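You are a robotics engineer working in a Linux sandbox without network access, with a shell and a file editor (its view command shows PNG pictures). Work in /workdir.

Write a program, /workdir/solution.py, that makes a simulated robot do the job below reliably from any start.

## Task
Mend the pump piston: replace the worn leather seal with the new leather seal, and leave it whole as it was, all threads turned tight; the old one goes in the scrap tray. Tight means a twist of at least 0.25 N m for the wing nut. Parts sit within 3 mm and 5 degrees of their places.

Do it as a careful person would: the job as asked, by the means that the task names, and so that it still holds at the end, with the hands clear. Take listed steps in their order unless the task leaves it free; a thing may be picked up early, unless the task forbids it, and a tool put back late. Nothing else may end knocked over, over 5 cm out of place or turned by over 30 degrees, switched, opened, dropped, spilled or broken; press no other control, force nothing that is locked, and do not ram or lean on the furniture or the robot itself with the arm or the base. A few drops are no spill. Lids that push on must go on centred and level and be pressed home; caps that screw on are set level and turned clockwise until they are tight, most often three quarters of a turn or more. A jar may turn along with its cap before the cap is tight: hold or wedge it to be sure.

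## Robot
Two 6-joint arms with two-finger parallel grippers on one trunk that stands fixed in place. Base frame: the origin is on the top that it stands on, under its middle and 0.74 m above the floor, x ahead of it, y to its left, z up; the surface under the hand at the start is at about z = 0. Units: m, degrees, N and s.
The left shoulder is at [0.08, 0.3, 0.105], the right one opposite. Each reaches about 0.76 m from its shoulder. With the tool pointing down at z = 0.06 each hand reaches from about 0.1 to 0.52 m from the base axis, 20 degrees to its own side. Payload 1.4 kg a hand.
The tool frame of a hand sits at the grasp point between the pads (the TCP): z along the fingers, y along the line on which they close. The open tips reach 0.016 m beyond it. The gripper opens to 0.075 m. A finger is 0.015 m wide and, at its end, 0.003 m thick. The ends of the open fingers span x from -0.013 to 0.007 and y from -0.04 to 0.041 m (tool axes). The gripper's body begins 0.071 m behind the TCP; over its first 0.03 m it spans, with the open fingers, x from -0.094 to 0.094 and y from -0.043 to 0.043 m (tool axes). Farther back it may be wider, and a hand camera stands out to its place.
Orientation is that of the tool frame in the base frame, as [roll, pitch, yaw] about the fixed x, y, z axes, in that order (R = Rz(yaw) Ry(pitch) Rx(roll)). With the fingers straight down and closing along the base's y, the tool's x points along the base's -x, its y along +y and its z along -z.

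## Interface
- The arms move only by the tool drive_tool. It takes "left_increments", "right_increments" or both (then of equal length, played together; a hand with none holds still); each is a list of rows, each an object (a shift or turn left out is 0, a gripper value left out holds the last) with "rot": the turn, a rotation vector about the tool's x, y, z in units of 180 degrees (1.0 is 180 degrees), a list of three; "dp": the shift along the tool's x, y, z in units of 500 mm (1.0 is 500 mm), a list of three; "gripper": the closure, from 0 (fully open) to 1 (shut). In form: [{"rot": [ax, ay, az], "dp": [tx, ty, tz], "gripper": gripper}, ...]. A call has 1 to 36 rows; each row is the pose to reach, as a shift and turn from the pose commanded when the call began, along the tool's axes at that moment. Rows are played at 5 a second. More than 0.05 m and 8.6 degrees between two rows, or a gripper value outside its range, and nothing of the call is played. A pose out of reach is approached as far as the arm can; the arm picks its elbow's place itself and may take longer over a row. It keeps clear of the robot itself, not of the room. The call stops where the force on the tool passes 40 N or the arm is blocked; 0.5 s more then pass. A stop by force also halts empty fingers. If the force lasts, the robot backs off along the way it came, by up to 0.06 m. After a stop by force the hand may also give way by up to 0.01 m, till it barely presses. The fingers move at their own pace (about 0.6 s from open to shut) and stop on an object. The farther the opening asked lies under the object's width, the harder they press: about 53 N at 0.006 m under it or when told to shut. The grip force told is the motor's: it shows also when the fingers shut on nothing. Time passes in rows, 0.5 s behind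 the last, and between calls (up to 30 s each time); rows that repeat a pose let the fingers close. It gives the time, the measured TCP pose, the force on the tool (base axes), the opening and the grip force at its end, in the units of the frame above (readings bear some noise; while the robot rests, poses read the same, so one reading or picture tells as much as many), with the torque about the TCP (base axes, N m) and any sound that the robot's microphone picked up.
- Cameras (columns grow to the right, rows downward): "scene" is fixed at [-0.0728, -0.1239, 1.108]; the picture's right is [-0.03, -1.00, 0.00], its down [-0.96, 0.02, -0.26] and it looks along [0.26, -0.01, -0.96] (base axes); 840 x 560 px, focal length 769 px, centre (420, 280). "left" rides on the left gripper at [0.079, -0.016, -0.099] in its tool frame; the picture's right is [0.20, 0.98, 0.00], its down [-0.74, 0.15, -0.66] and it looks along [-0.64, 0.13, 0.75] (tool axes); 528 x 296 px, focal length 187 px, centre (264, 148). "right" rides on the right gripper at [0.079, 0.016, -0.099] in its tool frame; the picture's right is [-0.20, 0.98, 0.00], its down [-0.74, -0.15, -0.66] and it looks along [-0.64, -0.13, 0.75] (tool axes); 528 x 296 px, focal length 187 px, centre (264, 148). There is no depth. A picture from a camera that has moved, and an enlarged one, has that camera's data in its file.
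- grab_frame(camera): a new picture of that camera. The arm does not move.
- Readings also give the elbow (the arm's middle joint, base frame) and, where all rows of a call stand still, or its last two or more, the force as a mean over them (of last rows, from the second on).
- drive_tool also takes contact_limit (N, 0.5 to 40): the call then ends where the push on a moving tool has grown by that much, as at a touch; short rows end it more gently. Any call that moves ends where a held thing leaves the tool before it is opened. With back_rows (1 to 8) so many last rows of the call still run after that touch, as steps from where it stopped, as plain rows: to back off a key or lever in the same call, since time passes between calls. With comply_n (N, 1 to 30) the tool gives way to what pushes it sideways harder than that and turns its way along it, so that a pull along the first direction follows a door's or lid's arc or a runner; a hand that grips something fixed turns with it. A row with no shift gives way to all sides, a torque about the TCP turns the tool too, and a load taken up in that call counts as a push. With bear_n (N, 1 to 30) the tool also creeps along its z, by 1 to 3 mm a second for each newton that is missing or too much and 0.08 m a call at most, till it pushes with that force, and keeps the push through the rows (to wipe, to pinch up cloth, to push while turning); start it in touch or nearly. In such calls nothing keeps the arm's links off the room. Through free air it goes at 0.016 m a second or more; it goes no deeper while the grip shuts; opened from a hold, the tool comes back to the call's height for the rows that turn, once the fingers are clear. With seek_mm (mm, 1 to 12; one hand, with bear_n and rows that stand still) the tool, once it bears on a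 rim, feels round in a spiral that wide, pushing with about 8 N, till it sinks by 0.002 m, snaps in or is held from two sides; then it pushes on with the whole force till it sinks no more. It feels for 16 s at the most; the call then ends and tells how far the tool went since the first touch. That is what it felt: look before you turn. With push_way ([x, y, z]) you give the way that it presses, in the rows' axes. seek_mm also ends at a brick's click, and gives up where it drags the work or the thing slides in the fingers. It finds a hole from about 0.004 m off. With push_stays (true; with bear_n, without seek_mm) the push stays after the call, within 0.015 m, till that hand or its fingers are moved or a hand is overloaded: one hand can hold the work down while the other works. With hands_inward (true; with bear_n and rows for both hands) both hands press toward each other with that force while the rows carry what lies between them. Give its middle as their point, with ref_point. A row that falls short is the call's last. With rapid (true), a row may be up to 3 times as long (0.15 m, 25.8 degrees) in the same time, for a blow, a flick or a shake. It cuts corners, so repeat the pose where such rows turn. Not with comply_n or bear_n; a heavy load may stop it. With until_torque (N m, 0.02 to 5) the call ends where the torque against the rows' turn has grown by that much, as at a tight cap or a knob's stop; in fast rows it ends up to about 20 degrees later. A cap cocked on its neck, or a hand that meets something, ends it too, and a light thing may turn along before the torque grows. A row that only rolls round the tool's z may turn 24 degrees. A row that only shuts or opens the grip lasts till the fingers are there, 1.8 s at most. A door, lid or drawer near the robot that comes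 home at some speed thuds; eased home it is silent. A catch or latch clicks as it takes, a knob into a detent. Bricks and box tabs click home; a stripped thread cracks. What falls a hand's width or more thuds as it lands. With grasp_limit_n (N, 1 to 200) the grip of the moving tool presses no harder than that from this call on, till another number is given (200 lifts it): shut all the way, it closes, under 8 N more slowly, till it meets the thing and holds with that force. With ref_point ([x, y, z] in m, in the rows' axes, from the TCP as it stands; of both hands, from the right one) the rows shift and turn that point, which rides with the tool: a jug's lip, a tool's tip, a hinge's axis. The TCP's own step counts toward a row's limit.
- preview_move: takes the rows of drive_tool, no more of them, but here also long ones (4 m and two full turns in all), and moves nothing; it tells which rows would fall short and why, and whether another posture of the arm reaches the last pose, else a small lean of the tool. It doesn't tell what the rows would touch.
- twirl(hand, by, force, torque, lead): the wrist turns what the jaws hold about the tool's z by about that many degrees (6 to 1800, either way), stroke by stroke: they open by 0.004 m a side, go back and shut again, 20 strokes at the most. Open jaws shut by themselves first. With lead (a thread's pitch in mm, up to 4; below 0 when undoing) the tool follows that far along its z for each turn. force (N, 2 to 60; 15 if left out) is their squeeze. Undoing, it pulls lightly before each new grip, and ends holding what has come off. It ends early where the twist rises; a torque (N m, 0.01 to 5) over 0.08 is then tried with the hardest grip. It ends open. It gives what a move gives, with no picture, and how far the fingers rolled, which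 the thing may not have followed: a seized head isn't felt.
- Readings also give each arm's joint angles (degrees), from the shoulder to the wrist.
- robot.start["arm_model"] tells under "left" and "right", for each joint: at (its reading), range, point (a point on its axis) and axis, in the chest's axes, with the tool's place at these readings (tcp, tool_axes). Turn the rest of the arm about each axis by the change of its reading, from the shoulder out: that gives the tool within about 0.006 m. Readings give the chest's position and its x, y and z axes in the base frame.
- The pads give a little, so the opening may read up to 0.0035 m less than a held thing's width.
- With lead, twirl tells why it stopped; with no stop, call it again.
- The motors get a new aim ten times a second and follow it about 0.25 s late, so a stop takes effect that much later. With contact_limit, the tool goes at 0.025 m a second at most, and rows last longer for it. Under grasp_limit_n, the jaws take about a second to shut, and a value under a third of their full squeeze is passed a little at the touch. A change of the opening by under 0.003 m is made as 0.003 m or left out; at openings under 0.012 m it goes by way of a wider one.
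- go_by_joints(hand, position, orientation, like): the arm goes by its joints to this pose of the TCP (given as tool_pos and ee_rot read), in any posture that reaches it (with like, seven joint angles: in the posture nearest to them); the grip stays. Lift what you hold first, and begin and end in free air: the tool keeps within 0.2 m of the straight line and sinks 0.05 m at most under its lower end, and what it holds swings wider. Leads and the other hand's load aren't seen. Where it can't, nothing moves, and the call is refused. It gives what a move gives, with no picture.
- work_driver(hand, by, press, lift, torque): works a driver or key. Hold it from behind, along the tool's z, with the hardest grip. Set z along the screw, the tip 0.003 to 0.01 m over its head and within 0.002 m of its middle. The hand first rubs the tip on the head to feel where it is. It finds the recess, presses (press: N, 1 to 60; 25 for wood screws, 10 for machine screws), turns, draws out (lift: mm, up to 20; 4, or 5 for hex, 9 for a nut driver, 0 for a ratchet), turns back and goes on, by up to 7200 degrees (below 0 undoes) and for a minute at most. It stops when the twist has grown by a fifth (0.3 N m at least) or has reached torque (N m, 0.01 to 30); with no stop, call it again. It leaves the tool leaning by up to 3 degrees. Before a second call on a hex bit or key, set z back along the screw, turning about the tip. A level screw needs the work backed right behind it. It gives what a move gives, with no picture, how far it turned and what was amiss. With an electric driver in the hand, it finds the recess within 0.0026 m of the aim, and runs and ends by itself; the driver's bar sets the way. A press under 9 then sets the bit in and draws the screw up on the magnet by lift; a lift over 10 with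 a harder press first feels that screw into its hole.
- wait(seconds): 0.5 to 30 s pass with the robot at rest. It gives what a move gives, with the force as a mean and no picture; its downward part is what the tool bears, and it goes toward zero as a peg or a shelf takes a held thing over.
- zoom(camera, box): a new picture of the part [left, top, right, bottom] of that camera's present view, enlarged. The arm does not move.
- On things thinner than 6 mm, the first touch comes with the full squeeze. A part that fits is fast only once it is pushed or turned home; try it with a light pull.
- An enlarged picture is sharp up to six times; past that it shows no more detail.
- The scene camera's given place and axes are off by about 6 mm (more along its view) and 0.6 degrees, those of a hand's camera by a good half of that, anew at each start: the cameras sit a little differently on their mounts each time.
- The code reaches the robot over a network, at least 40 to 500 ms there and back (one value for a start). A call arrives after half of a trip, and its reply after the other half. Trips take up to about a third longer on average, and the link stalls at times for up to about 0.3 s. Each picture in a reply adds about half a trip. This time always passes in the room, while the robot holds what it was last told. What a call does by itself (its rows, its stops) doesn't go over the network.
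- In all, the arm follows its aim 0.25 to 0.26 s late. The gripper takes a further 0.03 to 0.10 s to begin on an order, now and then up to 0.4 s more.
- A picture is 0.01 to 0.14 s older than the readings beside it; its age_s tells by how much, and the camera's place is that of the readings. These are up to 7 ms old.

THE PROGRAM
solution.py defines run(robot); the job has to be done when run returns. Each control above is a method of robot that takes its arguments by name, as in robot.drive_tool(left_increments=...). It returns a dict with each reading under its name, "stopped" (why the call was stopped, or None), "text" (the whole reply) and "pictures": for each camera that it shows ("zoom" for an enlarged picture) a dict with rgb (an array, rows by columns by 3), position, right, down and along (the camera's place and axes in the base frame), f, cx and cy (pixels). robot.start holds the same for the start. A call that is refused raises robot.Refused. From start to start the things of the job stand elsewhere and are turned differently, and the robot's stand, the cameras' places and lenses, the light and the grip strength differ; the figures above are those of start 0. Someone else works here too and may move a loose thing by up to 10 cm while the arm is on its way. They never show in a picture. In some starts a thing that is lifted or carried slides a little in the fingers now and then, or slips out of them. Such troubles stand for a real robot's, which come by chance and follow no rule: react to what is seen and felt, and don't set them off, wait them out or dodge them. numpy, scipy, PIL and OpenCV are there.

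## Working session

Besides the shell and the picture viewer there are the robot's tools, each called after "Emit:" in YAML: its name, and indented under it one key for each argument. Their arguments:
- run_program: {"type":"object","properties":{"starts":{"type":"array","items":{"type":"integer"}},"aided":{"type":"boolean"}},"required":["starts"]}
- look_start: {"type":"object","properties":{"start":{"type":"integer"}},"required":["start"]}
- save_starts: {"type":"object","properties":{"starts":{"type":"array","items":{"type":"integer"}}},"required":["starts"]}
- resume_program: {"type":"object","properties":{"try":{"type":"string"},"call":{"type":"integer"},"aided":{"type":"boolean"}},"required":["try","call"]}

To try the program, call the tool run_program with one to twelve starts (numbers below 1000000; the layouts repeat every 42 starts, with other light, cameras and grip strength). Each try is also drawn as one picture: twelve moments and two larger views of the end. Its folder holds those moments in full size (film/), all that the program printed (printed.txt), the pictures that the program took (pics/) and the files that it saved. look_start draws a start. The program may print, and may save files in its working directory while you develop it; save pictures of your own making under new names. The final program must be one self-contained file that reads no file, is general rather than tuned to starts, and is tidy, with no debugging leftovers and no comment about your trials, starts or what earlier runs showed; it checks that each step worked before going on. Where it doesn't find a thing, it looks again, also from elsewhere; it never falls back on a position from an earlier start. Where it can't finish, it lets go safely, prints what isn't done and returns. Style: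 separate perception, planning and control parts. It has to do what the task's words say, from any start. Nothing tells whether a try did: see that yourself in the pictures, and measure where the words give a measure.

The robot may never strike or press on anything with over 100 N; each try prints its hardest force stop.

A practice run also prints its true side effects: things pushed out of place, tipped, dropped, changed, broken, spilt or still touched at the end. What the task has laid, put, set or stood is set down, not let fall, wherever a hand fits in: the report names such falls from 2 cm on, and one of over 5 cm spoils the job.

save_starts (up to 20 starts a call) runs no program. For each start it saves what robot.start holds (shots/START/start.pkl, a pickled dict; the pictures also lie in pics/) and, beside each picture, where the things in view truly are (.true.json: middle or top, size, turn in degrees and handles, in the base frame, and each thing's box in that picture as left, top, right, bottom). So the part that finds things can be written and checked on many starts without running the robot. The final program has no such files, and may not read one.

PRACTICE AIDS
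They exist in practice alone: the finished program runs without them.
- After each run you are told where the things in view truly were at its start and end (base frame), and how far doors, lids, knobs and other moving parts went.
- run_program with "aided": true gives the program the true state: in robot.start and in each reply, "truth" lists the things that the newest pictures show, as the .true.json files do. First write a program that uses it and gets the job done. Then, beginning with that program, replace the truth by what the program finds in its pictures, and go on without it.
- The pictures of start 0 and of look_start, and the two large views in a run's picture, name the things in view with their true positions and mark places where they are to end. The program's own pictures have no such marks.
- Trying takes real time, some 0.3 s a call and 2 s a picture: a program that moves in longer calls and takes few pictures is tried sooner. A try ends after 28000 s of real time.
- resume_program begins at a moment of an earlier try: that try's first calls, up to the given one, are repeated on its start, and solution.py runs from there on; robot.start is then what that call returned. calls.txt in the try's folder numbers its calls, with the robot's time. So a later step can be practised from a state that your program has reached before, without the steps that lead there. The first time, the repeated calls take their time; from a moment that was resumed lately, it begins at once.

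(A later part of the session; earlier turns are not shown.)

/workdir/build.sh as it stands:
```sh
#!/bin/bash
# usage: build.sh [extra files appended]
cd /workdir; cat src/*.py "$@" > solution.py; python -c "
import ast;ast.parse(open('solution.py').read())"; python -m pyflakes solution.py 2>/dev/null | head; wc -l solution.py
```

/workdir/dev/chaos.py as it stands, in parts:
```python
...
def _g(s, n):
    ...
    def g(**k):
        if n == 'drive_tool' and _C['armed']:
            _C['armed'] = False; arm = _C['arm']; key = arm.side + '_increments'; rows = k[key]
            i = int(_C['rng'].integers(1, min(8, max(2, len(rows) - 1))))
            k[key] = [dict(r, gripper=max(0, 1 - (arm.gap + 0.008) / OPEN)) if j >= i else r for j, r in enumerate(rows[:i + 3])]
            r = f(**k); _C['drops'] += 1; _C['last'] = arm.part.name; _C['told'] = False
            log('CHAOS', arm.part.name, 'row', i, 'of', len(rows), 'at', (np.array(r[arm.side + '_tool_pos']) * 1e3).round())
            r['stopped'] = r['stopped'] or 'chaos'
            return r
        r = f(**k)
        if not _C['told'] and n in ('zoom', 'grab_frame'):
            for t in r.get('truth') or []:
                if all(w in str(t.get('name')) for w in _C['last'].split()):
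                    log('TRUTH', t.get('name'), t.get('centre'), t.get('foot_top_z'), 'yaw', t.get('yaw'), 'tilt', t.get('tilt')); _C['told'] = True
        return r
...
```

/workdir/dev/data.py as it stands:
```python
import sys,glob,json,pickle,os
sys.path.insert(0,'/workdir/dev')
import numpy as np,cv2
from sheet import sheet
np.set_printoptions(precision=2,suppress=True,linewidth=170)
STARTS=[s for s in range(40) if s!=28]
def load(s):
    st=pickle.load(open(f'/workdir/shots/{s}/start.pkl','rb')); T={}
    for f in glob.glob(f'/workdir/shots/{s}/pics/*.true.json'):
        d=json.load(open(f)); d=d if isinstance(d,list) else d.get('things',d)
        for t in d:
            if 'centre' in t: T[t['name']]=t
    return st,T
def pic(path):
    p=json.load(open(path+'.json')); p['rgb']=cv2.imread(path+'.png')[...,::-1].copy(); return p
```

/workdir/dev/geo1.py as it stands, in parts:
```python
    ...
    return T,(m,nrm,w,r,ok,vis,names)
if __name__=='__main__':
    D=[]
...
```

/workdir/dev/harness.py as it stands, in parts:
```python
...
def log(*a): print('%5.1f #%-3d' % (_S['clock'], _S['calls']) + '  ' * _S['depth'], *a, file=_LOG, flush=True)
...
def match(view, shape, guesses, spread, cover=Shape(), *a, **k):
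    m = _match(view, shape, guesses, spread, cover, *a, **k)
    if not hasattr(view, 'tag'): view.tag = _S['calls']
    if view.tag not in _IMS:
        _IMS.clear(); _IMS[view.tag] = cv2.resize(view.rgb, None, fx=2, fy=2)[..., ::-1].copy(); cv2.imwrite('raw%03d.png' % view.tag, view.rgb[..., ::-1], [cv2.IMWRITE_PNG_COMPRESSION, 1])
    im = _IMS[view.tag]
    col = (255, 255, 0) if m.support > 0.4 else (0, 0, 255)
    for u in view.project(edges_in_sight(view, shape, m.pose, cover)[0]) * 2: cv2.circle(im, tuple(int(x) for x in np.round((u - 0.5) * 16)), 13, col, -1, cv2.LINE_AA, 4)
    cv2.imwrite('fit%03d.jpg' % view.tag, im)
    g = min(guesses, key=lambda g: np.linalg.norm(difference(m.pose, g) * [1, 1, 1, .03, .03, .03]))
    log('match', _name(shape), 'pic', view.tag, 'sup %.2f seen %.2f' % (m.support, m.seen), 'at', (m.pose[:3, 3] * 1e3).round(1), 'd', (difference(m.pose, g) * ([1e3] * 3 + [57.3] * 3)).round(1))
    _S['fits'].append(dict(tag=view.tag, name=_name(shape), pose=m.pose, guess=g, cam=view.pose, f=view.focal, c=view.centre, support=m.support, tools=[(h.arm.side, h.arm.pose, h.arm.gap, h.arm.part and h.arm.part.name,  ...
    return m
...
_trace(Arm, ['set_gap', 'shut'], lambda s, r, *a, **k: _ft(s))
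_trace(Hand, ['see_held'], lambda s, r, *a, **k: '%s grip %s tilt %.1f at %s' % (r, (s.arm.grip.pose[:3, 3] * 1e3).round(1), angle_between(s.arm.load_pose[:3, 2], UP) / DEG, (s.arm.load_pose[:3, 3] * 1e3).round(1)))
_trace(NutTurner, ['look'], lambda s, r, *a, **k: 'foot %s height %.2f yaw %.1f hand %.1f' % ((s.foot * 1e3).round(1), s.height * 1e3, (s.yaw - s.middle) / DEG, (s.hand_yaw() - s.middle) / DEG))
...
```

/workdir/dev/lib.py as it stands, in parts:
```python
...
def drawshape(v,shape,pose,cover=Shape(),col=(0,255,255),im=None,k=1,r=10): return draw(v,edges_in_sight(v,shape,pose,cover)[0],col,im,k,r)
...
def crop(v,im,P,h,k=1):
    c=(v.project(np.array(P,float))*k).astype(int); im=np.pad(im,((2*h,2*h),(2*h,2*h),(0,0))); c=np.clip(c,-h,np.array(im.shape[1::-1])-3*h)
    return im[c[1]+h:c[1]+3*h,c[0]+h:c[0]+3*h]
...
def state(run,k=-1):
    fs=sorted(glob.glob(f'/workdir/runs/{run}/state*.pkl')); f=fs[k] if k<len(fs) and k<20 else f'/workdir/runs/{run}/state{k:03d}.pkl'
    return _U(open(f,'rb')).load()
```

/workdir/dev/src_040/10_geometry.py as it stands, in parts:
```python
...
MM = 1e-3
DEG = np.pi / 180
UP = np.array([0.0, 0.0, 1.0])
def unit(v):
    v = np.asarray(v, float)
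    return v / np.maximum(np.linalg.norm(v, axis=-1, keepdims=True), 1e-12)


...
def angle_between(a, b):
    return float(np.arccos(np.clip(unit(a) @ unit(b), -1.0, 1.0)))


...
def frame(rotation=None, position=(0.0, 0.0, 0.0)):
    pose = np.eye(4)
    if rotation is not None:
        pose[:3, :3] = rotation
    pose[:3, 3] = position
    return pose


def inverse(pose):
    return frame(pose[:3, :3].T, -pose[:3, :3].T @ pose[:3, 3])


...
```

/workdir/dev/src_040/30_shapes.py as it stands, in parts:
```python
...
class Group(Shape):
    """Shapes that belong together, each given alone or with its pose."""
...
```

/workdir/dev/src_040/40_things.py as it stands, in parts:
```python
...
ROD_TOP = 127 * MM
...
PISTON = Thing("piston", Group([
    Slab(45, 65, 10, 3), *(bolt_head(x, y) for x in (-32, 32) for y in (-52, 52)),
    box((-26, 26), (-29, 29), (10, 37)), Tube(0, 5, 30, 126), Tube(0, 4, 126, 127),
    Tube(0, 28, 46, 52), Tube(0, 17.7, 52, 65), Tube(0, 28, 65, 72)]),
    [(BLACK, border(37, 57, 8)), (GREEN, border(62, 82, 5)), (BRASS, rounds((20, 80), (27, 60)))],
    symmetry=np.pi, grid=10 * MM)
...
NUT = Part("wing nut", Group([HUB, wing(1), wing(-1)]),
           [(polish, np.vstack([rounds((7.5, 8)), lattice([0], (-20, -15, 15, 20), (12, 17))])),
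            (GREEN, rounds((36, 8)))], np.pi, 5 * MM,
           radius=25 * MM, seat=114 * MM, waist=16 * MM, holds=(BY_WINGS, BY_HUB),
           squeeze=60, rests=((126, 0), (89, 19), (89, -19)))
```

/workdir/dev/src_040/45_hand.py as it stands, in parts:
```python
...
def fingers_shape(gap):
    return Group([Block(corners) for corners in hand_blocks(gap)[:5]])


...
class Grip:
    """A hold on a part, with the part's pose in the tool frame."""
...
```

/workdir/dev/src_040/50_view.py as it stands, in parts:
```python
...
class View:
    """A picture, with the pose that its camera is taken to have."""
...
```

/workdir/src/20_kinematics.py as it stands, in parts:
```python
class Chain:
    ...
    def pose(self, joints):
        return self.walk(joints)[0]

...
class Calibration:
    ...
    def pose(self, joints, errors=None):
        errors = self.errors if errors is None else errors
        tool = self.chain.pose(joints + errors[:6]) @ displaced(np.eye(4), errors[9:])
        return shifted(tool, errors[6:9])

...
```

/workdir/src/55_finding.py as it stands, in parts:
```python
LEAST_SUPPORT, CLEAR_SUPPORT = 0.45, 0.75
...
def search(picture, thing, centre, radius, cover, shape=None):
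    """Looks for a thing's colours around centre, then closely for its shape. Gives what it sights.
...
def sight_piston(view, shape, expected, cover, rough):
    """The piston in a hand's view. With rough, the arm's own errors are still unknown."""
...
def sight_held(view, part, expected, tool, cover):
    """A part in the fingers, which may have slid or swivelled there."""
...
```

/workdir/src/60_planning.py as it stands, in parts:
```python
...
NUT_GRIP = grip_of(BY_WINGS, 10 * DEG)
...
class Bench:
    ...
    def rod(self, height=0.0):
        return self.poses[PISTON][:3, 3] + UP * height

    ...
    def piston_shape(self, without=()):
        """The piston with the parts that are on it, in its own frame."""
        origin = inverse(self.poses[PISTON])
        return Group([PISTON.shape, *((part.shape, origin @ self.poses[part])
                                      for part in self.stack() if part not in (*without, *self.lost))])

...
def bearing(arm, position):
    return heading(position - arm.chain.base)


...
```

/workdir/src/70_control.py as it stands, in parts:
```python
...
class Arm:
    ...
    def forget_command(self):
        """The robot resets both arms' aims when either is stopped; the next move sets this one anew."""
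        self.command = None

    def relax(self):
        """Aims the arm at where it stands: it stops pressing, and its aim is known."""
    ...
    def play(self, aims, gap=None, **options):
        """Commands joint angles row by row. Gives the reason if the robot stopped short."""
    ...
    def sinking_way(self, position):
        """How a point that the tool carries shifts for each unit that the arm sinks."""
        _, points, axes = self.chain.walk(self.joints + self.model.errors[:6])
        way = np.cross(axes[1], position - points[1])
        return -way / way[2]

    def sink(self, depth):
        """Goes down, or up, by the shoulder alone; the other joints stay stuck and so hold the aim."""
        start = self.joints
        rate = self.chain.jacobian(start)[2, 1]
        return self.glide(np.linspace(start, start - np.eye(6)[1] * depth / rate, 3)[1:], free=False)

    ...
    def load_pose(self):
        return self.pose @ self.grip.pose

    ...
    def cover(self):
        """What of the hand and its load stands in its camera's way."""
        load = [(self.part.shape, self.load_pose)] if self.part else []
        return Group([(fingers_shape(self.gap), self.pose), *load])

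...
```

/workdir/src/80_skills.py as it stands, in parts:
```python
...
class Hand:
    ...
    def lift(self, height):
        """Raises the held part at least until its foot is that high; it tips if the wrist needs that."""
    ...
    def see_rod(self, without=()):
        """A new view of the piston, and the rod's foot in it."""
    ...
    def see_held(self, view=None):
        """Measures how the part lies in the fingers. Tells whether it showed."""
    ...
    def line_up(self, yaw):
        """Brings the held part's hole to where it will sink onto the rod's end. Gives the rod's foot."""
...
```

View /workdir/view/a.png

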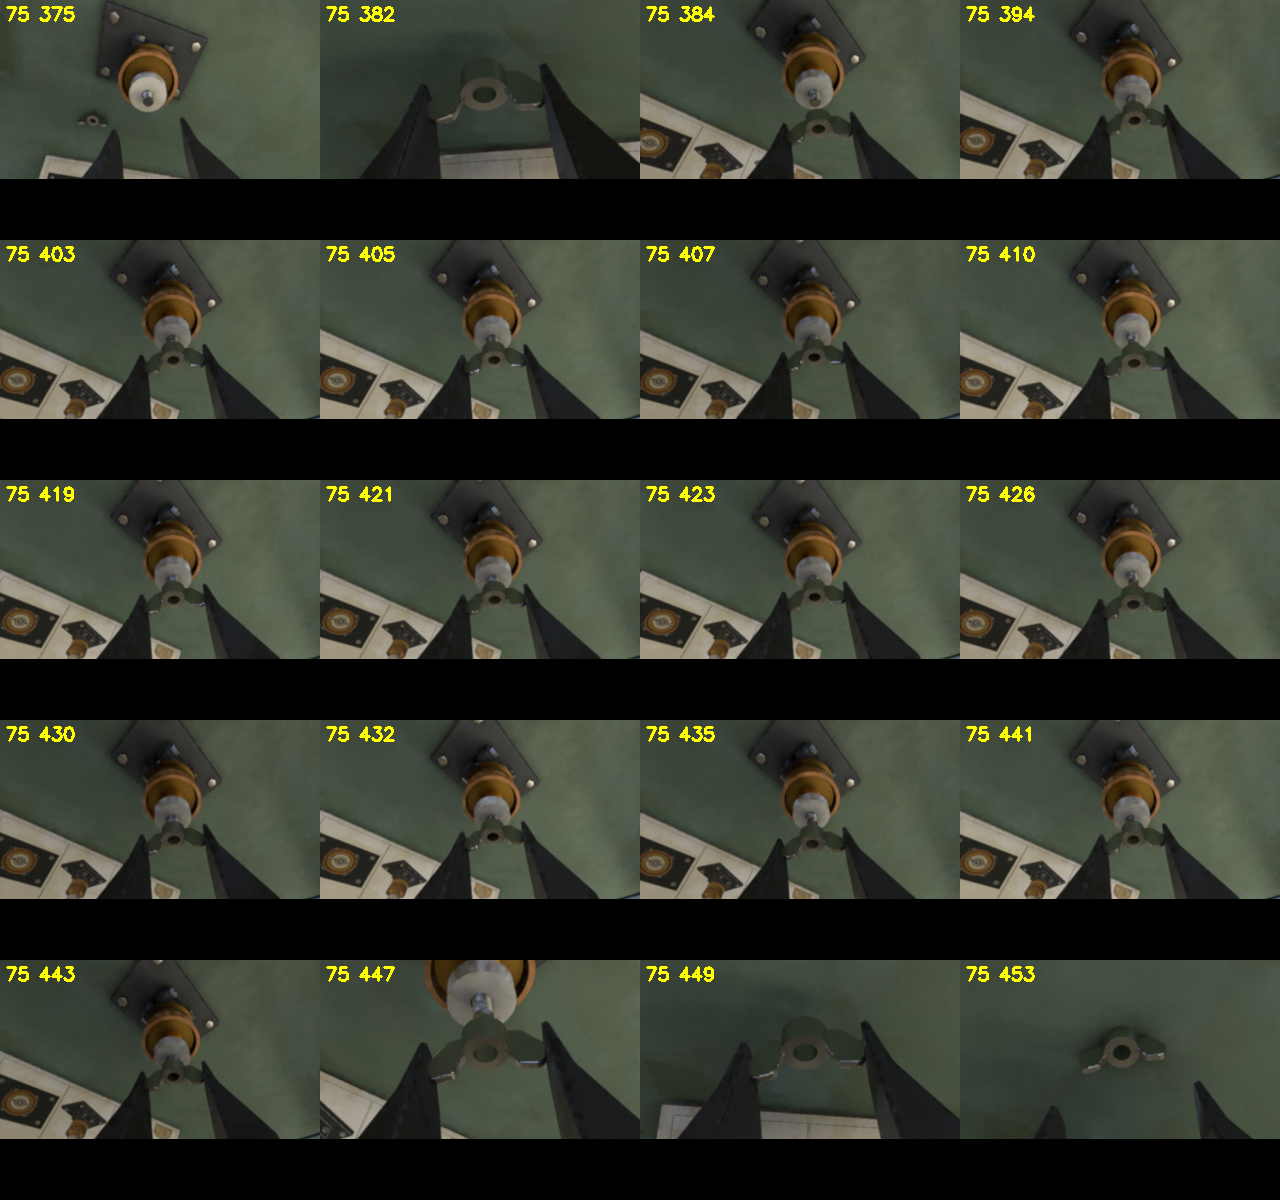

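```bash
cd /workdir; ./build.sh dev/harness.py
```

```text
2470 solution.py
```

Emit:
run_program:
  starts: [75]

```text
start 75: the program ran to its end; ended at 730 s after 429 calls; force stops 0; side effects: none; picture: runs/045_start75/film.png
truly, at the start (base frame, m): piston body middle [0.26, -0.18, 0.059], turned -90.0 degrees; new leather seal middle [0.142, -0.065, 0.009], turned -108.0 degrees; follower middle [0.26, -0.18, 0.089], turned -90.0 degrees; spacer middle [0.26, -0.18, 0.108], turned -90.0 degrees; wing nut middle [0.26, -0.18, 0.126], turned -90.0 degrees; worn leather seal middle [0.26, -0.18, 0.081], turned -90.0 degrees; scrap tray top [0.29, -0.45, 0.004], turned -90.0 degrees; scrap tray middle [0.29, -0.45, 0.015], turned -90.0 degrees; bench oiler middle [0.62, 0.36, 0.086], turned -60.0 degrees; tallow tin middle [0.63, 0.24, 0.023], turned -80.0 degrees; leaflet middle [0.583, -0.106, 0.133], turned -87.0 degrees; pump barrel middle [0.59, -0.68, 0.108], turned -90.0 degrees
truly, at the end (base frame, m): piston body middle [0.26, -0.18, 0.059], turned -90.0 degrees; new leather seal middle [0.26, -0.18, 0.08], turned -79.0 degrees; follower middle [0.26, -0.18, 0.089], turned -90.0 degrees; spacer middle [0.26, -0.18, 0.108], turned -90.0 degrees; wing nut middle [0.26, -0.18, 0.126], turned -48.0 degrees; worn leather seal middle [0.288, -0.449, 0.013], turned -125.0 degrees; scrap tray top [0.29, -0.45, 0.004], turned -90.0 degrees; scrap tray middle [0.29, -0.45, 0.015], turned -90.0 degrees
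Done: the new seal is fitted, the wing nut is tight and the worn seal lies in the tray.
```

```bash
cd /workdir; cp dev/solution_043.py solution.py; sed -n '/start_nut/,/ tighten/p' runs/045_start75/log.txt | grep -v "trim True" | sed 's/ q \[[^]]*\]//; s/  */ /g' | cut -c1-170 | head -70; ls runs/045_start75/state*; cat runs/044_start75/pics/403_zoom.json; sed -n '325,345p' runs/044_start75/calls.txt | tr '\n' ';'
```

```text
401.5 #235 start_nut
401.5 #235 stow
401.5 #235 stow
401.5 #235 take wing nut w49 h0 p10
404.3 #236 glide r n6 err [-1.1 -2.1 1.7] at [ 364. -259. 79.] F[-1. -0. -1.] Tz -0.02 gap 69.5/0
404.3 #236 see_on_table wing nut
404.3 #237 match nut pic 237 sup 0.62 seen 1.00 at [ 374.8 -252.2 -0.1] d [ 0.3 0.5 -0.7 -0.2 0. 0.3]
404.3 #237 match nut@126 pic 237 sup 0.27 seen 1.00 at [ 378.8 -250.3 -0. ] d [ 4.3 2.3 -0.6 0.2 -0.1 -4.2]
404.3 #237 match nut@89 pic 237 sup 0.17 seen 1.00 at [ 371. -253. 1.1] d [-3.5 -0.4 0.5 -0.1 0.1 0. ]
404.3 #237 match nut@89 pic 237 sup 0.19 seen 1.00 at [ 366.5 -255.6 -0.1] d [-8. -3. -0.7 0.1 0.2 -2.5]
404.3 #237 -> wing nut
404.3 #237 close_on wing nut [ 374.8 -252.2 -0.1] 0.436 w49 h0 p10
407.9 #238 glide r n5 err [ 1.4 -0.7 1.6] at [ 375. -253. 30.] F[1. 1. 1.] Tz -0.08 gap 69.5/0
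411.6 #241 glide r n2 err [ 0.8 -0.1 2. ] at [ 375. -252. 25.] F[-1. -0. 0.] Tz -0.01 gap 69.5/0
413.1 #242 glide r n2 err [ 0.3 -0. 1.6] at [ 375. -253. 24.] F[-0. 0. 0.] Tz -0.04 gap 69.5/0
414.8 #243 shut F[-1. -0. -0.] Tz 0.00 gap 48.1/54
414.8 #243 lift 0.030
416.7 #244 glide r n4 err [-1.7 -0.2 -5. ] at [ 373. -253. 59.] F[-0. 0. -2.] Tz -0.03 gap 48.1/53
416.7 #245 match nut pic 245 sup 0.66 seen 1.00 at [ 373.3 -252.6 34.9] d [ 0.3 -0.1 -0.1 -0.3 -0.2 -0.5]
416.7 #245 see_held True grip [ 3.6 -0.3 24.3] tilt 0.4 at [ 373.3 -252.6 34.9]
416.7 #245 start
416.7 #245 start_on_rod 1.036 0.004
419.9 #246 glide r n8 err [-1.5 -0.5 -5. ] at [ 254. -191. 165.] F[ 0. 1. -2.] Tz 0.03 gap 48.1/53
419.9 #246 line_up 1.036
419.9 #247 match stack pic 247 sup 0.71 seen 0.89 at [ 255.3 -190.4 0.1] d [ 0.3 0.1 0.1 0.2 -0.2 0.1]
419.9 #247 match nut pic 247 sup 0.64 seen 0.98 at [ 253.6 -190.4 139.2] d [ 0.4 0.7 -0.8 0.6 0.9 1. ]
419.9 #247 see_held True grip [ 2.9 -0.2 25.3] tilt 1.8 at [ 253.6 -190.4 139.2]
419.9 #247 is_on_rod [ 254.7 -190.7 0.1]
419.9 #247 -> False
421.9 #248 glide r n1 err [-0.2 -0.5 -1.3] at [ 253. -192. 155.] F[ 0. -1. -1.] Tz -0.01 gap 48.1/53
423.0 #250 match stack pic 250 sup 0.71 seen 0.83 at [ 255.3 -190.1 -0. ] d [ 0.3 0.4 -0. 0.1 -0.2 0. ]
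423.0 #250 match nut pic 250 sup 0.65 seen 1.00 at [ 254.4 -191. 129.4] d [ 0.2 0.1 -0.2 -0.6 -0.8 -0.7]
423.0 #250 see_held True grip [ 2.7 -0.4 25.5] tilt 0.8 at [ 254.4 -191. 129.4]
423.0 #250 -> [ 254.8 -190.4 -0. ]
425.2 #251 glide r n2 err [-1.3 -0.5 4.8] at [ 254. -191. 152.] F[-2. -1. 2.] Tz 0.01 gap 48.1/52
425.2 #252 match stack pic 252 sup 0.69 seen 0.82 at [ 254.8 -189.9 -0.3] d [-0.2 0.6 -0.3 0.1 -0.1 0.2]
425.2 #252 match nut pic 252 sup 0.63 seen 1.00 at [ 254.5 -190.6 126. ] d [ 0.1 0.1 -0.1 -0.4 -0.3 -0.4]
425.2 #252 see_held True grip [ 2.6 -0.4 25.6] tilt 1.8 at [ 254.5 -190.6 126. ]
425.2 #252 is_on_rod [ 254.6 -190.2 -0.3]
425.2 #252 -> False
426.6 #253 lift 0.129
428.1 #254 glide r n2 err [ 0.8 -0.2 0.6] at [ 255. -192. 165.] F[-0. -0. 1.] Tz -0.01 gap 48.1/53
428.1 #254 line_up 1.036
428.1 #255 match stack pic 255 sup 0.71 seen 0.90 at [ 255.3 -190.3 -0.1] d [ 0.3 0.2 -0.1 0.2 -0.2 0.1]
428.1 #255 match nut pic 255 sup 0.72 seen 1.00 at [ 255.4 -190.8 139.6] d [-0.1 -0.1 0.3 1. -0.7 -0. ]
428.1 #255 see_held True grip [ 2.6 -0.4 25.3] tilt 0.7 at [ 255.4 -190.8 139.6]
428.1 #255 is_on_rod [ 254.8 -190.7 -0.1]
428.1 #255 -> False
429.9 #256 glide r n1 err [ 0.4 0.7 -0.6] at [ 254. -191. 156.] F[0. 2. 1.] Tz -0.08 gap 48.1/53
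438.8 #264 trim False err [-0.1 0.3 0.5]
438.8 #265 match stack pic 265 sup 0.71 seen 0.83 at [ 255. -190.2 0.1] d [-0. 0.3 0.1 0.1 -0.2 0.1]
438.8 #265 match nut pic 265 sup 0.67 seen 0.99 at [ 254.2 -190.7 130.4] d [-0.1 -0. -0. 0.2 0.8 0.5]
438.8 #265 see_held True grip [ 2.7 -0.4 25.3] tilt 0.9 at [ 254.2 -190.7 130.4]
438.8 #265 -> [ 254.6 -190.5 0.1]
440.8 #266 glide r n2 err [-0.6 0.2 0.8] at [ 255. -190. 148.] F[-2. -2. -1.] Tz -0.01 gap 48.2/53
440.8 #267 match stack pic 267 sup 0.71 seen 0.83 at [ 254.8 -190. 0.2] d [-0.2 0.5 0.2 0.1 -0.1 0.2]
440.8 #267 match nut pic 267 sup 0.58 seen 1.00 at [ 255.6 -189.1 121.5] d [ 0.9 0.7 -0.7 0.7 -2.5 -0.7]
440.8 #267 see_held True grip [ 1.7 -0.8 26. ] tilt 0.8 at [ 255.6 -189.1 121.5]
440.8 #267 is_on_rod [ 254.5 -190.2 0.2]
440.8 #267 -> True
440.8 #267 -> [ 254.5 -190.2 0.2]
446.4 #268 glide r n20 err [ 0.7 -1.2 3.1] at [ 254. -190. 147.] F[-0. -1. 2.] Tz 0.07 gap 48.2/53
446.4 #268 let_go
447.5 #269 set_gap F[ 0. -0. 0.] Tz -0.02 gap 61.2/0
449.2 #270 glide r n3 err [1.5 0.2 0.1] at [ 252. -187. 182.] F[-1. -1. -1.] Tz 0.03 gap 61.2/0
449.2 #270 tighten
runs/045_start75/state000.pkl
runs/045_start75/state015.pkl
runs/045_start75/state108.pkl
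runs/045_start75/state121.pkl
runs/045_start75/state134.pkl
runs/045_start75/state150.pkl
runs/045_start75/state180.pkl
runs/045_start75/state203.pkl
runs/045_start75/state235.pkl
runs/045_start75/state270.pkl
runs/045_start75/state424.pkl
runs/045_start75/state429.pkl
{"position": [0.1941, -0.2532, 0.2369], "right": [-0.7397, 0.671, 0.0527], "down": [0.4486, 0.4331, 0.7818], "along": [0.5017, 0.6019, -0.6213], "f": 273.0, "cx": 283.0, "cy": 215.8, "age_s": 0.046}325 625.3 s zoom;326 627.0 s drive_tool;327 627.2 s zoom;328 629.1 s drive_tool;329 630.2 s drive_tool;330 632.3 s drive_tool;331 632.5 s zoom;332 634.9 s drive_tool;333 635.1 s zoom;334 638.1 s drive_tool;335 639.6 s drive_tool;336 641.3 s drive_tool;337 643.2 s drive_tool;338 643.3 s zoom;339 647.4 s drive_tool;340 647.6 s zoom;341 649.5 s drive_tool;342 650.6 s drive_tool;343 651.7 s drive_tool;344 652.8 s drive_tool;345 653.9 s drive_tool;
```

```bash
cd /workdir/dev; cat > replay.py <<'E'
from lib import *
import json
def pic(run,n):
    f=glob.glob(f'/workdir/runs/{run}/pics/{n:03d}_*.png')[0]
    d=json.load(open(f[:-4]+'.json')); d['rgb']=cv2.imread(f)[...,::-1].copy(); return d
def setup(run,k,side):
    job=state(run,k); hand=job.hands[side]; a0=state(run,0).hands[side].arm
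    return job,hand,a0.mount
def put(hand,mount0,d):
    arm=hand.arm; read=View(d).pose@inverse(mount0)
    arm.readings=dict(arm.readings); s=arm.side
    arm.readings[s+'_tool_pos']=read[:3,3]; arm.readings[s+'_ee_rot']=Rotation.from_matrix(read[:3,:3]).as_euler('xyz',degrees=True)
    return View(d,arm.pose@arm.mount)
if __name__=='__main__':
    job,hand,m0=setup('045_start75',235,1); arm=hand.arm; b=job.bench
    del b.poses[NUT]
    ims=[]
    for seq in ([382,384,394,403,405,407,410,419,421,423,426,430,432,435,441,443,447],[462,464,475,478,480,483,490,492,495,499,501,504,512,514,518]):
      arm.part,arm.grip=NUT,NUT_GRIP; arm.readings=dict(arm.readings,right_finger_gap=0.048)
      for n in seq:
        v=put(hand,m0,pic('044_start75',n))
        foot=None
        if v.focal<400:
            fit=sight_piston(v,b.piston_shape(),b.poses[PISTON],arm.cover(),False); foot=(fit.pose@frame(None,UP*ROD_TOP))[:3,3]-UP*ROD_TOP
        f=sight_held(v,NUT,arm.load_pose,arm.pose,Group([(fingers_shape(arm.gap),arm.pose)]))
        if f.support>LEAST_SUPPORT: arm.grip=Grip(arm.grip.hold,inverse(arm.pose)@f.pose)
        print(n,'f%.0f'%v.focal,'sup %.2f'%f.support,'grip',(arm.grip.pose[:3,3]*1e3).round(1),'tilt %.1f'%(angle_between(arm.load_pose[:3,2],UP)/DEG), 'tool z %.1f'%(arm.pose[2,3]*1e3), '' if foot is None else 'psup %.2f off %s'%(fit.support,((arm.load_pose[:3,3]-foot-UP*ROD_TOP)*1e3).round(1)))
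        if n in (382,403,405,407,419,421,423,432,443,447,480,492):
            k=int(round(1600/v.focal)); im=drawshape(v,NUT.shape,f.pose,k=k)
            if foot is not None: im=drawshape(v,b.piston_shape(),fit.pose,arm.cover(),col=(255,255,0),im=im,k=k)
            c=cv2.resize(crop(v,im,f.pose[:3,3],int(k*v.focal*0.27),k),(320,320))[...,::-1].copy(); cv2.putText(c,str(n),(5,20),0,0.6,(0,255,255),2); ims.append(np.clip(c*1.5,0,255).astype(np.uint8))
    cv2.imwrite('/workdir/view/a.png',np.vstack([np.hstack(ims[i:i+4]) for i in range(0,len(ims),4)]))
E
python replay.py
```

```text
382 f523 sup 0.64 grip [ 2.3 -0.2 22.5] tilt 0.5 tool z 61.0 
384 f293 sup 0.67 grip [ 1.2 -0.3 23.9] tilt 0.7 tool z 166.3 psup 0.70 off [ 0.4  3.3 15.8]
394 f274 sup 0.66 grip [ 1.1 -0.2 24.1] tilt 1.8 tool z 153.4 psup 0.72 off [-0.6  0.5  2.5]
403 f273 sup 0.67 grip [ 1.1 -0.4 24. ] tilt 0.6 tool z 153.6 psup 0.71 off [-0.3 -1.   2.7]
405 f273 sup 0.63 grip [ 0.9 -0.3 24.1] tilt 0.5 tool z 153.7 psup 0.73 off [-0.5 -0.2  2.6]
407 f266 sup 0.61 grip [ 1.1 -0.3 23.7] tilt 1.4 tool z 149.6 psup 0.72 off [-0.4 -0.4 -0.5]
410 f280 sup 0.68 grip [ 0.9 -0.4 24.1] tilt 1.1 tool z 161.0 psup 0.72 off [ 0.1 -0.  10.2]
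419 f272 sup 0.63 grip [ 0.5 -0.5 24.6] tilt 0.5 tool z 153.6 psup 0.73 off [ 0.1 -0.9  2.2]
421 f272 sup 0.66 grip [ 0.7 -0.4 24.3] tilt 0.3 tool z 153.6 psup 0.70 off [-0.3 -0.7  2.4]
423 f266 sup 0.65 grip [ 0.5 -0.5 24.4] tilt 1.4 tool z 149.4 psup 0.73 off [-0.  -0.5 -1.3]
426 f283 sup 0.67 grip [ 1.  -0.3 23.7] tilt 1.8 tool z 163.0 psup 0.71 off [ 0.9  0.  12.4]
430 f272 sup 0.66 grip [ 0.9 -0.2 23.8] tilt 1.1 tool z 153.4 psup 0.73 off [-0.3 -0.6  2.7]
432 f265 sup 0.62 grip [ 0.9 -0.3 23.5] tilt 1.0 tool z 149.4 psup 0.73 off [ 0.1 -0.6 -0.8]
435 f281 sup 0.68 grip [ 0.9 -0.3 23.6] tilt 1.2 tool z 161.7 psup 0.68 off [ 0.6 -0.2 11.4]
441 f272 sup 0.70 grip [ 0.6 -0.4 24.1] tilt 0.9 tool z 152.5 psup 0.73 off [-0.4  0.   1.8]
443 f265 sup 0.65 grip [ 0.6 -0.4 24. ] tilt 1.6 tool z 149.0 psup 0.69 off [-0.2 -0.  -1.2]
447 f531 sup 0.57 grip [ 1.1 -0.3 22.8] tilt 1.2 tool z 161.5 
462 f518 sup 0.71 grip [ 3.5 -0.  24.2] tilt 0.4 tool z 62.4 
464 f293 sup 0.73 grip [ 2.4 -0.1 25.5] tilt 0.5 tool z 165.9 psup 0.71 off [ 1.1  1.6 13.5]
475 f278 sup 0.67 grip [ 2.3 -0.1 25.6] tilt 0.7 tool z 155.0 psup 0.74 off [-1.1 -0.   2.5]
478 f278 sup 0.66 grip [ 2.  -0.2 26. ] tilt 0.7 tool z 155.1 psup 0.74 off [ 0.3 -0.3  2.1]
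480 f272 sup 0.68 grip [ 1.7 -0.3 26.1] tilt 0.3 tool z 151.1 psup 0.73 off [ 0.7 -0.1 -1.3]
483 f289 sup 0.70 grip [ 1.6 -0.2 26.2] tilt 1.2 tool z 165.1 psup 0.69 off [ 0.9  0.2 12. ]
490 f274 sup 0.69 grip [ 1.7 -0.3 26.2] tilt 0.9 tool z 155.2 psup 0.71 off [-0.8 -0.3  2.3]
492 f267 sup 0.68 grip [ 1.6 -0.2 26. ] tilt 2.4 tool z 151.1 psup 0.71 off [-0.7 -0.4 -1.2]
495 f284 sup 0.72 grip [ 1.6 -0.2 25.7] tilt 0.8 tool z 164.8 psup 0.69 off [-0.3 -0.1 12.4]
499 f274 sup 0.66 grip [ 1.8 -0.2 25.6] tilt 0.3 tool z 155.5 psup 0.72 off [-0.4 -0.8  2.8]
501 f266 sup 0.70 grip [ 1.2 -0.2 26.2] tilt 1.1 tool z 151.1 psup 0.72 off [ 0.2 -0.2 -1.5]
504 f285 sup 0.69 grip [ 1.3 -0.1 25.9] tilt 1.4 tool z 165.4 psup 0.71 off [ 0.9  0.3 12.6]
512 f274 sup 0.70 grip [ 1.3 -0.2 25.8] tilt 0.7 tool z 155.6 psup 0.72 off [-0.6 -0.2  2.9]
514 f266 sup 0.65 grip [ 1.2 -0.2 25.7] tilt 0.3 tool z 151.0 psup 0.73 off [-0.2 -0.1 -1.2]
518 f534 sup 0.58 grip [ 1.7 -0.2 24.7] tilt 1.1 tool z 164.6 
```

View /workdir/view/a.png

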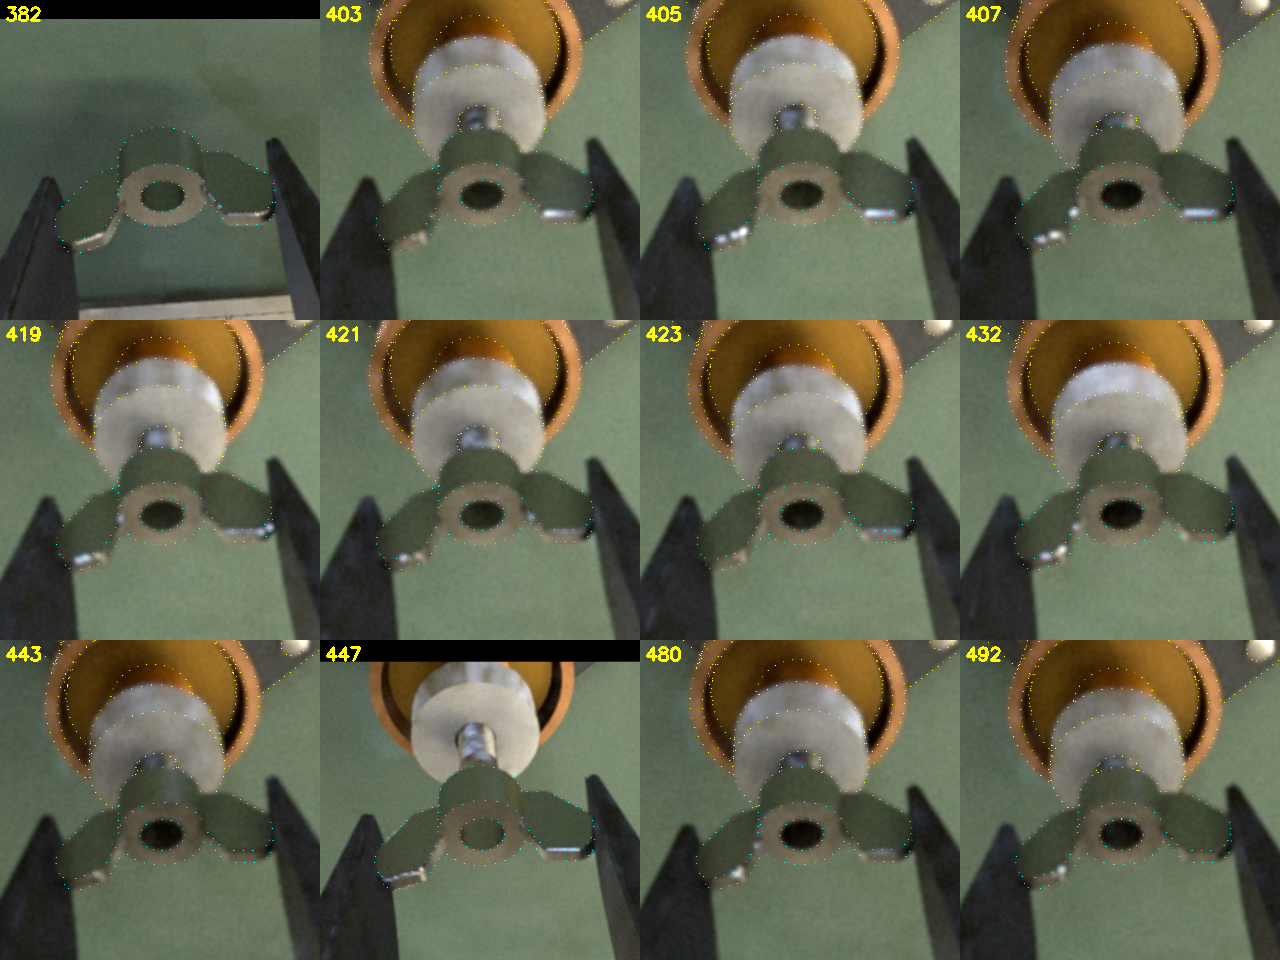

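```bash
cd /workdir/dev; cat > t2.py <<'E'
import glob,re,numpy as np,collections
rows=collections.defaultdict(list)
def vec(s): return np.array(s.split(),float)
for f in sorted(glob.glob('/workdir/runs/0[34]*/log.txt')):
    run=f.split('/')[-2]
    if run[:3] in('033','036') : continue
    L=open(f).read().split('\n'); part=None; close=None; i=0
    while i<len(L):
        l=L[i]
        m=re.search(r'take (wing nut|new seal|follower|spacer)',l)
        if m: part=m[1]
        m=re.search(r'see_held True grip \[(.*?)\]',l)
        if m: close=vec(m[1])
        if 'start_on_rod' in l and 'SETBACK' not in l:
            ind=len(l[11:])-len(l[11:].lstrip()); j=i+1; blk=[]
            while j<len(L) and len(L[j][11:])-len(L[j][11:].lstrip())>ind: blk.append(L[j]); j+=1
            gs=[vec(m[1]) for x in blk if (m:=re.search(r'see_held True grip \[(.*?)\]',x))]
            n=sum('line_up' in x for x in blk)
            if gs and close is not None:
                sight=np.array([-.53,0,.84]); rows[part].append((run,n,len(gs),(np.median(gs[:3],0)-close)@sight))
            i=j; continue
        i+=1
for p,r in rows.items():
    d=np.array([x[3] for x in r]); n=np.array([x[1] for x in r])
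    print(p,len(r),'attempts',np.bincount(n),'looks %.1f'%np.mean([x[2] for x in r]),'depth diff mean %.2f sd %.2f'%(d.mean(),d.std()), 'pct',np.percentile(d,[5,50,95]).round(1),'| on retries',[(x[0][-2:],x[1],round(x[3],1)) for x in r if x[1]>1])
E
python t2.py
```

```text
new seal 37 attempts [ 0 37] looks 3.4 depth diff mean -0.01 sd 0.34 pct [-0.7  0.   0.6] | on retries []
follower 37 attempts [ 0 37] looks 3.9 depth diff mean 0.29 sd 0.20 pct [0.  0.3 0.7] | on retries []
spacer 37 attempts [ 0 36  1] looks 3.9 depth diff mean -0.22 sd 0.22 pct [-0.5 -0.2  0.1] | on retries [('53', 2, np.float64(-0.1))]
wing nut 36 attempts [ 0 33  2  1] looks 4.2 depth diff mean 0.45 sd 0.49 pct [-0.4  0.5  1.3] | on retries [('52', 3, np.float64(-0.1)), ('61', 2, np.float64(0.1)), ('75', 2, np.float64(1.5))]
```

```bash
cd /workdir; for r in 040_start52 040_start61; do echo == $r; sed -n '/start_nut/,/ tighten/p' runs/$r/log.txt | sed -n '/see_held/,$p' | grep "see_held\|line_up\|-> \[\|trim\|glide . n2" | sed 's/ q \[[^]]*\]//; s/  */ /g' | cut -c1-130 | head -50; done
```

```text
== 040_start52
454.1 #277 see_held True grip [ 3.1 0. 23.5] tilt 0.9 at [192. 39.3 40.6]
458.8 #278 line_up -0.243
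458.8 #279 see_held True grip [ 3.1 0. 23.4] tilt 0.7 at [311.8 55.6 142.8]
460.7 #280 glide l n2 err [ 0.1 -1.6 -1.7] at [312. 57. 153.] F[ 1. -3. 1.] Tz 0.06 gap 48.3/58
467.1 #286 trim True err [-0.1 -0.1 -0.3]
467.1 #287 see_held True grip [ 3.2 -0.1 23.2] tilt 0.7 at [311.7 58.7 129.8]
469.8 #289 trim True err [-0.2 -0.1 -0.1]
469.8 #290 see_held True grip [ 3.1 -0. 23.4] tilt 0.7 at [311.3 57.6 129.7]
469.8 #290 -> [311.1 57.2 0. ]
471.7 #291 glide l n2 err [-0.4 0.4 4.5] at [311. 57. 149.] F[-2. 2. 1.] Tz 0.00 gap 48.3/58
471.7 #292 see_held True grip [ 3. 0.1 23.6] tilt 1.8 at [311.7 57.5 125.1]
474.4 #294 glide l n2 err [0.2 0.3 0.4] at [312. 57. 163.] F[-1. 1. -1.] Tz 0.00 gap 48.3/58
474.4 #294 line_up -0.243
474.4 #295 see_held True grip [ 3.2 -0. 23.2] tilt 0.9 at [311.9 57.7 139.4]
477.1 #297 trim True err [-0.4 0. 0.1]
477.1 #298 see_held True grip [ 2.8 0.1 23.6] tilt 0.6 at [311.3 57.8 129.7]
477.1 #298 -> [311.6 57.8 -0.1]
479.1 #299 glide l n2 err [-0.4 -0.2 3.9] at [311. 57. 148.] F[0. 0. 1.] Tz -0.03 gap 48.3/58
479.1 #300 see_held True grip [ 3. -0. 23.1] tilt 0.7 at [311.2 57. 125.1]
481.8 #302 glide l n2 err [-1.3 0.9 -1.2] at [310. 57. 161.] F[-4. 3. -4.] Tz 0.00 gap 48.3/58
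481.8 #302 line_up -0.243
481.8 #303 see_held True grip [ 3. -0.1 23. ] tilt 0.5 at [309.9 57.8 137.8]
486.6 #307 trim True err [-0.4 0. -0.3]
486.6 #308 see_held True grip [ 3. -0.1 23. ] tilt 0.7 at [310.7 57.3 129.3]
486.6 #308 -> [311. 57.2 0.1]
488.5 #309 glide l n2 err [-0.2 0.6 2.5] at [311. 57. 147.] F[-2. 1. -0.] Tz 0.00 gap 48.3/58
488.5 #310 see_held True grip [ 2.5 -0.4 23.8] tilt 0.2 at [311.5 57. 122.6]
488.5 #310 -> [311.1 57.2 -0.2]
494.2 #311 glide l n21 err [0.8 0.7 3.9] at [312. 58. 146.] F[ 1. -0. 2.] Tz 0.07 gap 48.3/58
496.7 #313 glide l n2 err [ 0.4 -0.8 -1.3] at [313. 60. 160.] F[-2. 1. -2.] Tz 0.01 gap 61.3/0
== 040_start61
512.4 #276 see_held True grip [ 3.9 0.1 25.4] tilt 0.9 at [346.7 169.8 35.5]
515.6 #277 line_up -0.442
515.6 #278 see_held True grip [ 3.7 0.1 25.5] tilt 0.1 at [248.7 25.6 145.1]
518.1 #279 glide l n2 err [ 0.2 -0.8 -1.7] at [248. 29. 155.] F[ 3. -3. 2.] Tz -0.02 gap 48.3/56
522.9 #283 trim True err [ 0.3 0.1 -0.2]
522.9 #284 see_held True grip [ 3.8 -0. 25.5] tilt 0.9 at [248.3 29.1 129.9]
522.9 #284 -> [248.2 28.7 -0.2]
525.3 #285 glide l n2 err [-0.7 0.3 4.1] at [248. 29. 151.] F[-3. 5. -2.] Tz 0.01 gap 48.3/55
525.3 #286 see_held True grip [ 4.1 -0.3 25.1] tilt 2.9 at [247.6 28.5 125.2]
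528.5 #288 glide l n2 err [-1.3 1.2 0.3] at [247. 30. 164.] F[-1. 2. -2.] Tz -0.01 gap 48.3/56
528.5 #288 line_up -0.442
528.5 #289 see_held True grip [ 3.6 0. 25.5] tilt 1.4 at [246.8 29.6 138.7]
535.5 #294 trim True err [-0.1 0.1 0.2]
535.5 #295 see_held True grip [ 3.7 -0.1 25.3] tilt 0.4 at [247.3 28.5 130.3]
535.5 #295 -> [247.6 28.2 0.1]
537.9 #296 glide l n2 err [-0.1 0.3 3.5] at [248. 28. 150.] F[ 0. 1. -0.] Tz -0.02 gap 48.3/56
537.9 #297 see_held True grip [ 3.5 -0.1 25.4] tilt 1.1 at [247.9 27.8 124.5]
537.9 #297 -> [247.8 28.4 -0.1]
543.8 #298 glide l n20 err [ 0.2 -0.2 1.8] at [248. 29. 148.] F[-1. 2. -1.] Tz 0.10 gap 48.2/56
546.6 #300 glide l n2 err [-0.4 0.8 -0.8] at [250. 32. 162.] F[-2. 3. -2.] Tz 0.03 gap 61.2/0
```

```bash
cd /workdir; cat > dev/x7.py <<'E'


def experiment(job, robot):
    for h in job.hands:
        h.arm.readings = robot.start; h.arm.command = None
    hand = job.hands[1]; arm = hand.arm; b = job.bench
    del b.poses[NUT]; arm.part, arm.grip = NUT, NUT_GRIP; hand.stowed = False
    hand.see_held(); hand.see_held()
    yaw = bearing(arm, b.rod()) + 30 * DEG
    u = unit((arm.load_pose[:3, 3] - (arm.pose @ arm.mount)[:3, 3]) * [1, 1, 0]); v = np.cross(UP, u)
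    off = np.zeros(3)
    def srh():
        foot = hand.see_rod()[1]; hand.see_held(); return foot + off
    hand.see_rod_and_held = srh
    for a, c in [(0, 0), (1, 0), (-1, 0), (0, 1), (0, -1), (0, 0), (.5, 0), (-.5, 0), (0, .5), (0, -.5), (0, 0), (1.5, 0), (-1.5, 0), (0, 1.5), (0, -1.5), (0, 0), (0, 0)]:
        off = (a * u + c * v) * MM
        foot = hand.line_up(yaw); hole = arm.load_pose[:3, 3]
        pre = hole + arm.sinking_way(hole) * (hole[2] - foot[2] - ROD_TOP) - foot + off
        arm.sink(arm.load_pose[2, 3] - foot[2] - ROD_TOP + 6 * MM)
        foot = srh() - off; d = arm.load_pose[:3, 3] - foot - UP * ROD_TOP
        log('RES aim', a, c, 'pre %.1f %.1f' % (pre @ u / MM, pre @ v / MM), 'post %.1f %.1f z %.1f' % (d @ u / MM, d @ v / MM, d[2] / MM), 'tilt %.1f' % (angle_between(arm.load_pose[:3, 2], UP) / DEG))
        if d[2] > -2.5 * MM:
            s = arm.play([arm.joints] * 3, bear_n=6, seek_mm=3); arm.forget_command()
            foot = srh() - off; d = arm.load_pose[:3, 3] - foot - UP * ROD_TOP
            log('RES    seek', s, 'post %.1f %.1f z %.1f' % (d @ u / MM, d @ v / MM, d[2] / MM), 'tilt %.1f' % (angle_between(arm.load_pose[:3, 2], UP) / DEG))
        arm.relax(); hand.lift(foot[2] + ROD_TOP + 2 * MM)
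E
printf '045_start75/state235.pkl' > dev/resume.txt; ./build.sh dev/harness.py dev/x7.py
```

```text
2496 solution.py
```

Emit:
resume_program:
  try: "044_start75"
  call: 339

```text
start 75: the program ran to its end; ended at 1658 s after 876 calls; force stops 0; side effects: pp nut is still touched; picture: runs/046_start75/film.png
truly, at the start (base frame, m): piston body middle [0.26, -0.18, 0.059], turned -90.0 degrees; new leather seal middle [0.142, -0.065, 0.009], turned -108.0 degrees; follower middle [0.26, -0.18, 0.089], turned -90.0 degrees; spacer middle [0.26, -0.18, 0.108], turned -90.0 degrees; wing nut middle [0.26, -0.18, 0.126], turned -90.0 degrees; worn leather seal middle [0.26, -0.18, 0.081], turned -90.0 degrees; scrap tray top [0.29, -0.45, 0.004], turned -90.0 degrees; scrap tray middle [0.29, -0.45, 0.015], turned -90.0 degrees; bench oiler middle [0.62, 0.36, 0.086], turned -60.0 degrees; tallow tin middle [0.63, 0.24, 0.023], turned -80.0 degrees; leaflet middle [0.583, -0.106, 0.133], turned -87.0 degrees; pump barrel middle [0.59, -0.68, 0.108], turned -90.0 degrees
truly, at the end (base frame, m): piston body middle [0.26, -0.18, 0.059], turned -90.0 degrees; new leather seal middle [0.26, -0.18, 0.081], turned -113.0 degrees; follower middle [0.26, -0.18, 0.089], turned -57.0 degrees; spacer middle [0.26, -0.18, 0.108], turned -90.0 degrees; wing nut middle [0.259, -0.181, 0.144], turned -31.0 degrees; worn leather seal middle [0.29, -0.449, 0.013], turned -125.0 degrees; scrap tray top [0.29, -0.45, 0.004], turned -90.0 degrees; scrap tray middle [0.29, -0.45, 0.015], turned -90.0 degrees; leaflet middle [0.583, -0.106, 0.133], turned -87.0 degrees; guest cup middle [0.211, 0.781, 0.042], turned -135.0 degrees; filter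 lid middle [0.113, 0.82, 0.022], turned -90.0 degrees; breakfast tray middle [0.235, 0.845, 0.013], turned -90.0 degrees
```

```bash
cd /workdir; cp dev/solution_043.py solution.py; grep "RES\|!!\|SETBACK" runs/046_start75/log.txt | cut -c1-230
```

```text
656.6 #250 RES aim 0 0 pre -0.2 -0.4 post 0.9 0.2 z -4.6 tilt 0.2
667.7 #263 RES aim 1 0 pre 0.6 0.1 post 1.1 0.3 z -4.8 tilt 0.1
680.6 #279 RES aim -1 0 pre -1.1 0.1 post -1.0 0.2 z -0.7 tilt 0.9
699.1 #280 !! drive_tool None the right tool went since the first touch: [0.0001, 0.0003, 0.0]
699.1 #282 RES    seek None post -0.9 0.3 z -0.4 tilt 0.7
708.6 #294 RES aim 0 1 pre -0.6 1.0 post -0.4 1.1 z -1.1 tilt 1.1
727.1 #295 !! drive_tool None the right tool went since the first touch: [0.0001, 0.0002, 0.0]
727.1 #297 RES    seek None post -0.4 1.2 z -0.7 tilt 1.1
741.0 #314 RES aim 0 -1 pre -0.2 -1.2 post -0.2 -1.2 z -1.0 tilt 0.8
759.3 #315 !! drive_tool None the right tool went since the first touch: [0.0003, -0.0001, 0.0]
759.3 #317 RES    seek None post -0.0 -1.2 z -1.4 tilt 1.1
770.2 #330 RES aim 0 0 pre -0.4 0.5 post -0.4 0.5 z -1.1 tilt 1.1
788.5 #331 !! drive_tool None the right tool went since the first touch: [0.0003, 0.0, 0.0001]
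788.5 #333 RES    seek None post -0.6 0.4 z -1.4 tilt 0.5
858.9 #404 RES aim 0.5 0 pre 4.2 -1.1 post 4.0 -0.7 z -0.9 tilt 0.7
877.2 #405 !! drive_tool None the right tool went since the first touch: [0.0001, -0.0001, -0.0001]
877.2 #407 RES    seek None post 3.5 -0.6 z -1.2 tilt 1.7
947.1 #478 RES aim -0.5 0 pre 4.3 -1.6 post 4.2 -1.5 z -1.0 tilt 0.4
965.4 #479 !! drive_tool None the right tool went since the first touch: [0.0, -0.0002, -0.0001]
965.4 #481 RES    seek None post 3.8 -1.4 z -1.8 tilt 1.5
1028.6 #547 RES aim 0 0.5 pre 1.5 0.1 post 0.9 0.4 z -4.2 tilt 3.1
1081.7 #604 RES aim 0 -0.5 pre 0.3 -0.8 post 1.2 0.4 z -5.5 tilt 0.5
1152.8 #676 RES aim 0 0 pre 4.2 -1.2 post 4.8 -0.3 z -1.6 tilt 0.7
1171.3 #677 !! drive_tool None the right tool went since the first touch: [0.0002, -0.0003, -0.0001]
1171.3 #679 RES    seek None post 4.1 -0.3 z -1.6 tilt 2.0
1234.4 #745 RES aim 1.5 0 pre 3.5 -0.9 post 3.3 -2.1 z -1.2 tilt 0.9
1252.9 #746 !! drive_tool None the right tool went since the first touch: [0.0002, 0.0, -0.0001]
1252.9 #748 RES    seek None post 2.9 -1.9 z -1.7 tilt 2.0
1318.9 #816 RES aim -1.5 0 pre 1.3 -1.0 post 1.2 0.3 z -5.5 tilt 0.5
1389.8 #888 RES aim 0 1.5 pre 4.0 -0.1 post 4.1 -0.5 z -1.6 tilt 0.9
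1408.3 #889 !! drive_tool None the right tool went since the first touch: [0.0001, -0.0001, -0.0002]
1408.3 #891 RES    seek None post 3.6 -0.4 z -1.9 tilt 2.2
1477.2 #961 RES aim 0 -1.5 pre 3.2 -2.8 post 3.4 -2.9 z -1.2 tilt 0.7
1495.5 #962 !! drive_tool None the right tool went since the first touch: [0.0002, -0.0001, -0.0001]
1495.5 #964 RES    seek None post 3.1 -2.8 z -1.7 tilt 1.6
1565.2 #1035 RES aim 0 0 pre 4.4 -1.5 post 4.5 -1.5 z -1.2 tilt 0.9
1583.7 #1036 !! drive_tool None the right tool went since the first touch: [0.0002, -0.0001, -0.0001]
1583.7 #1038 RES    seek None post 3.9 -1.4 z -1.4 tilt 2.2
1652.9 #1108 RES aim 0 0 pre 2.0 -0.8 post 1.2 0.4 z -5.5 tilt 0.5
```

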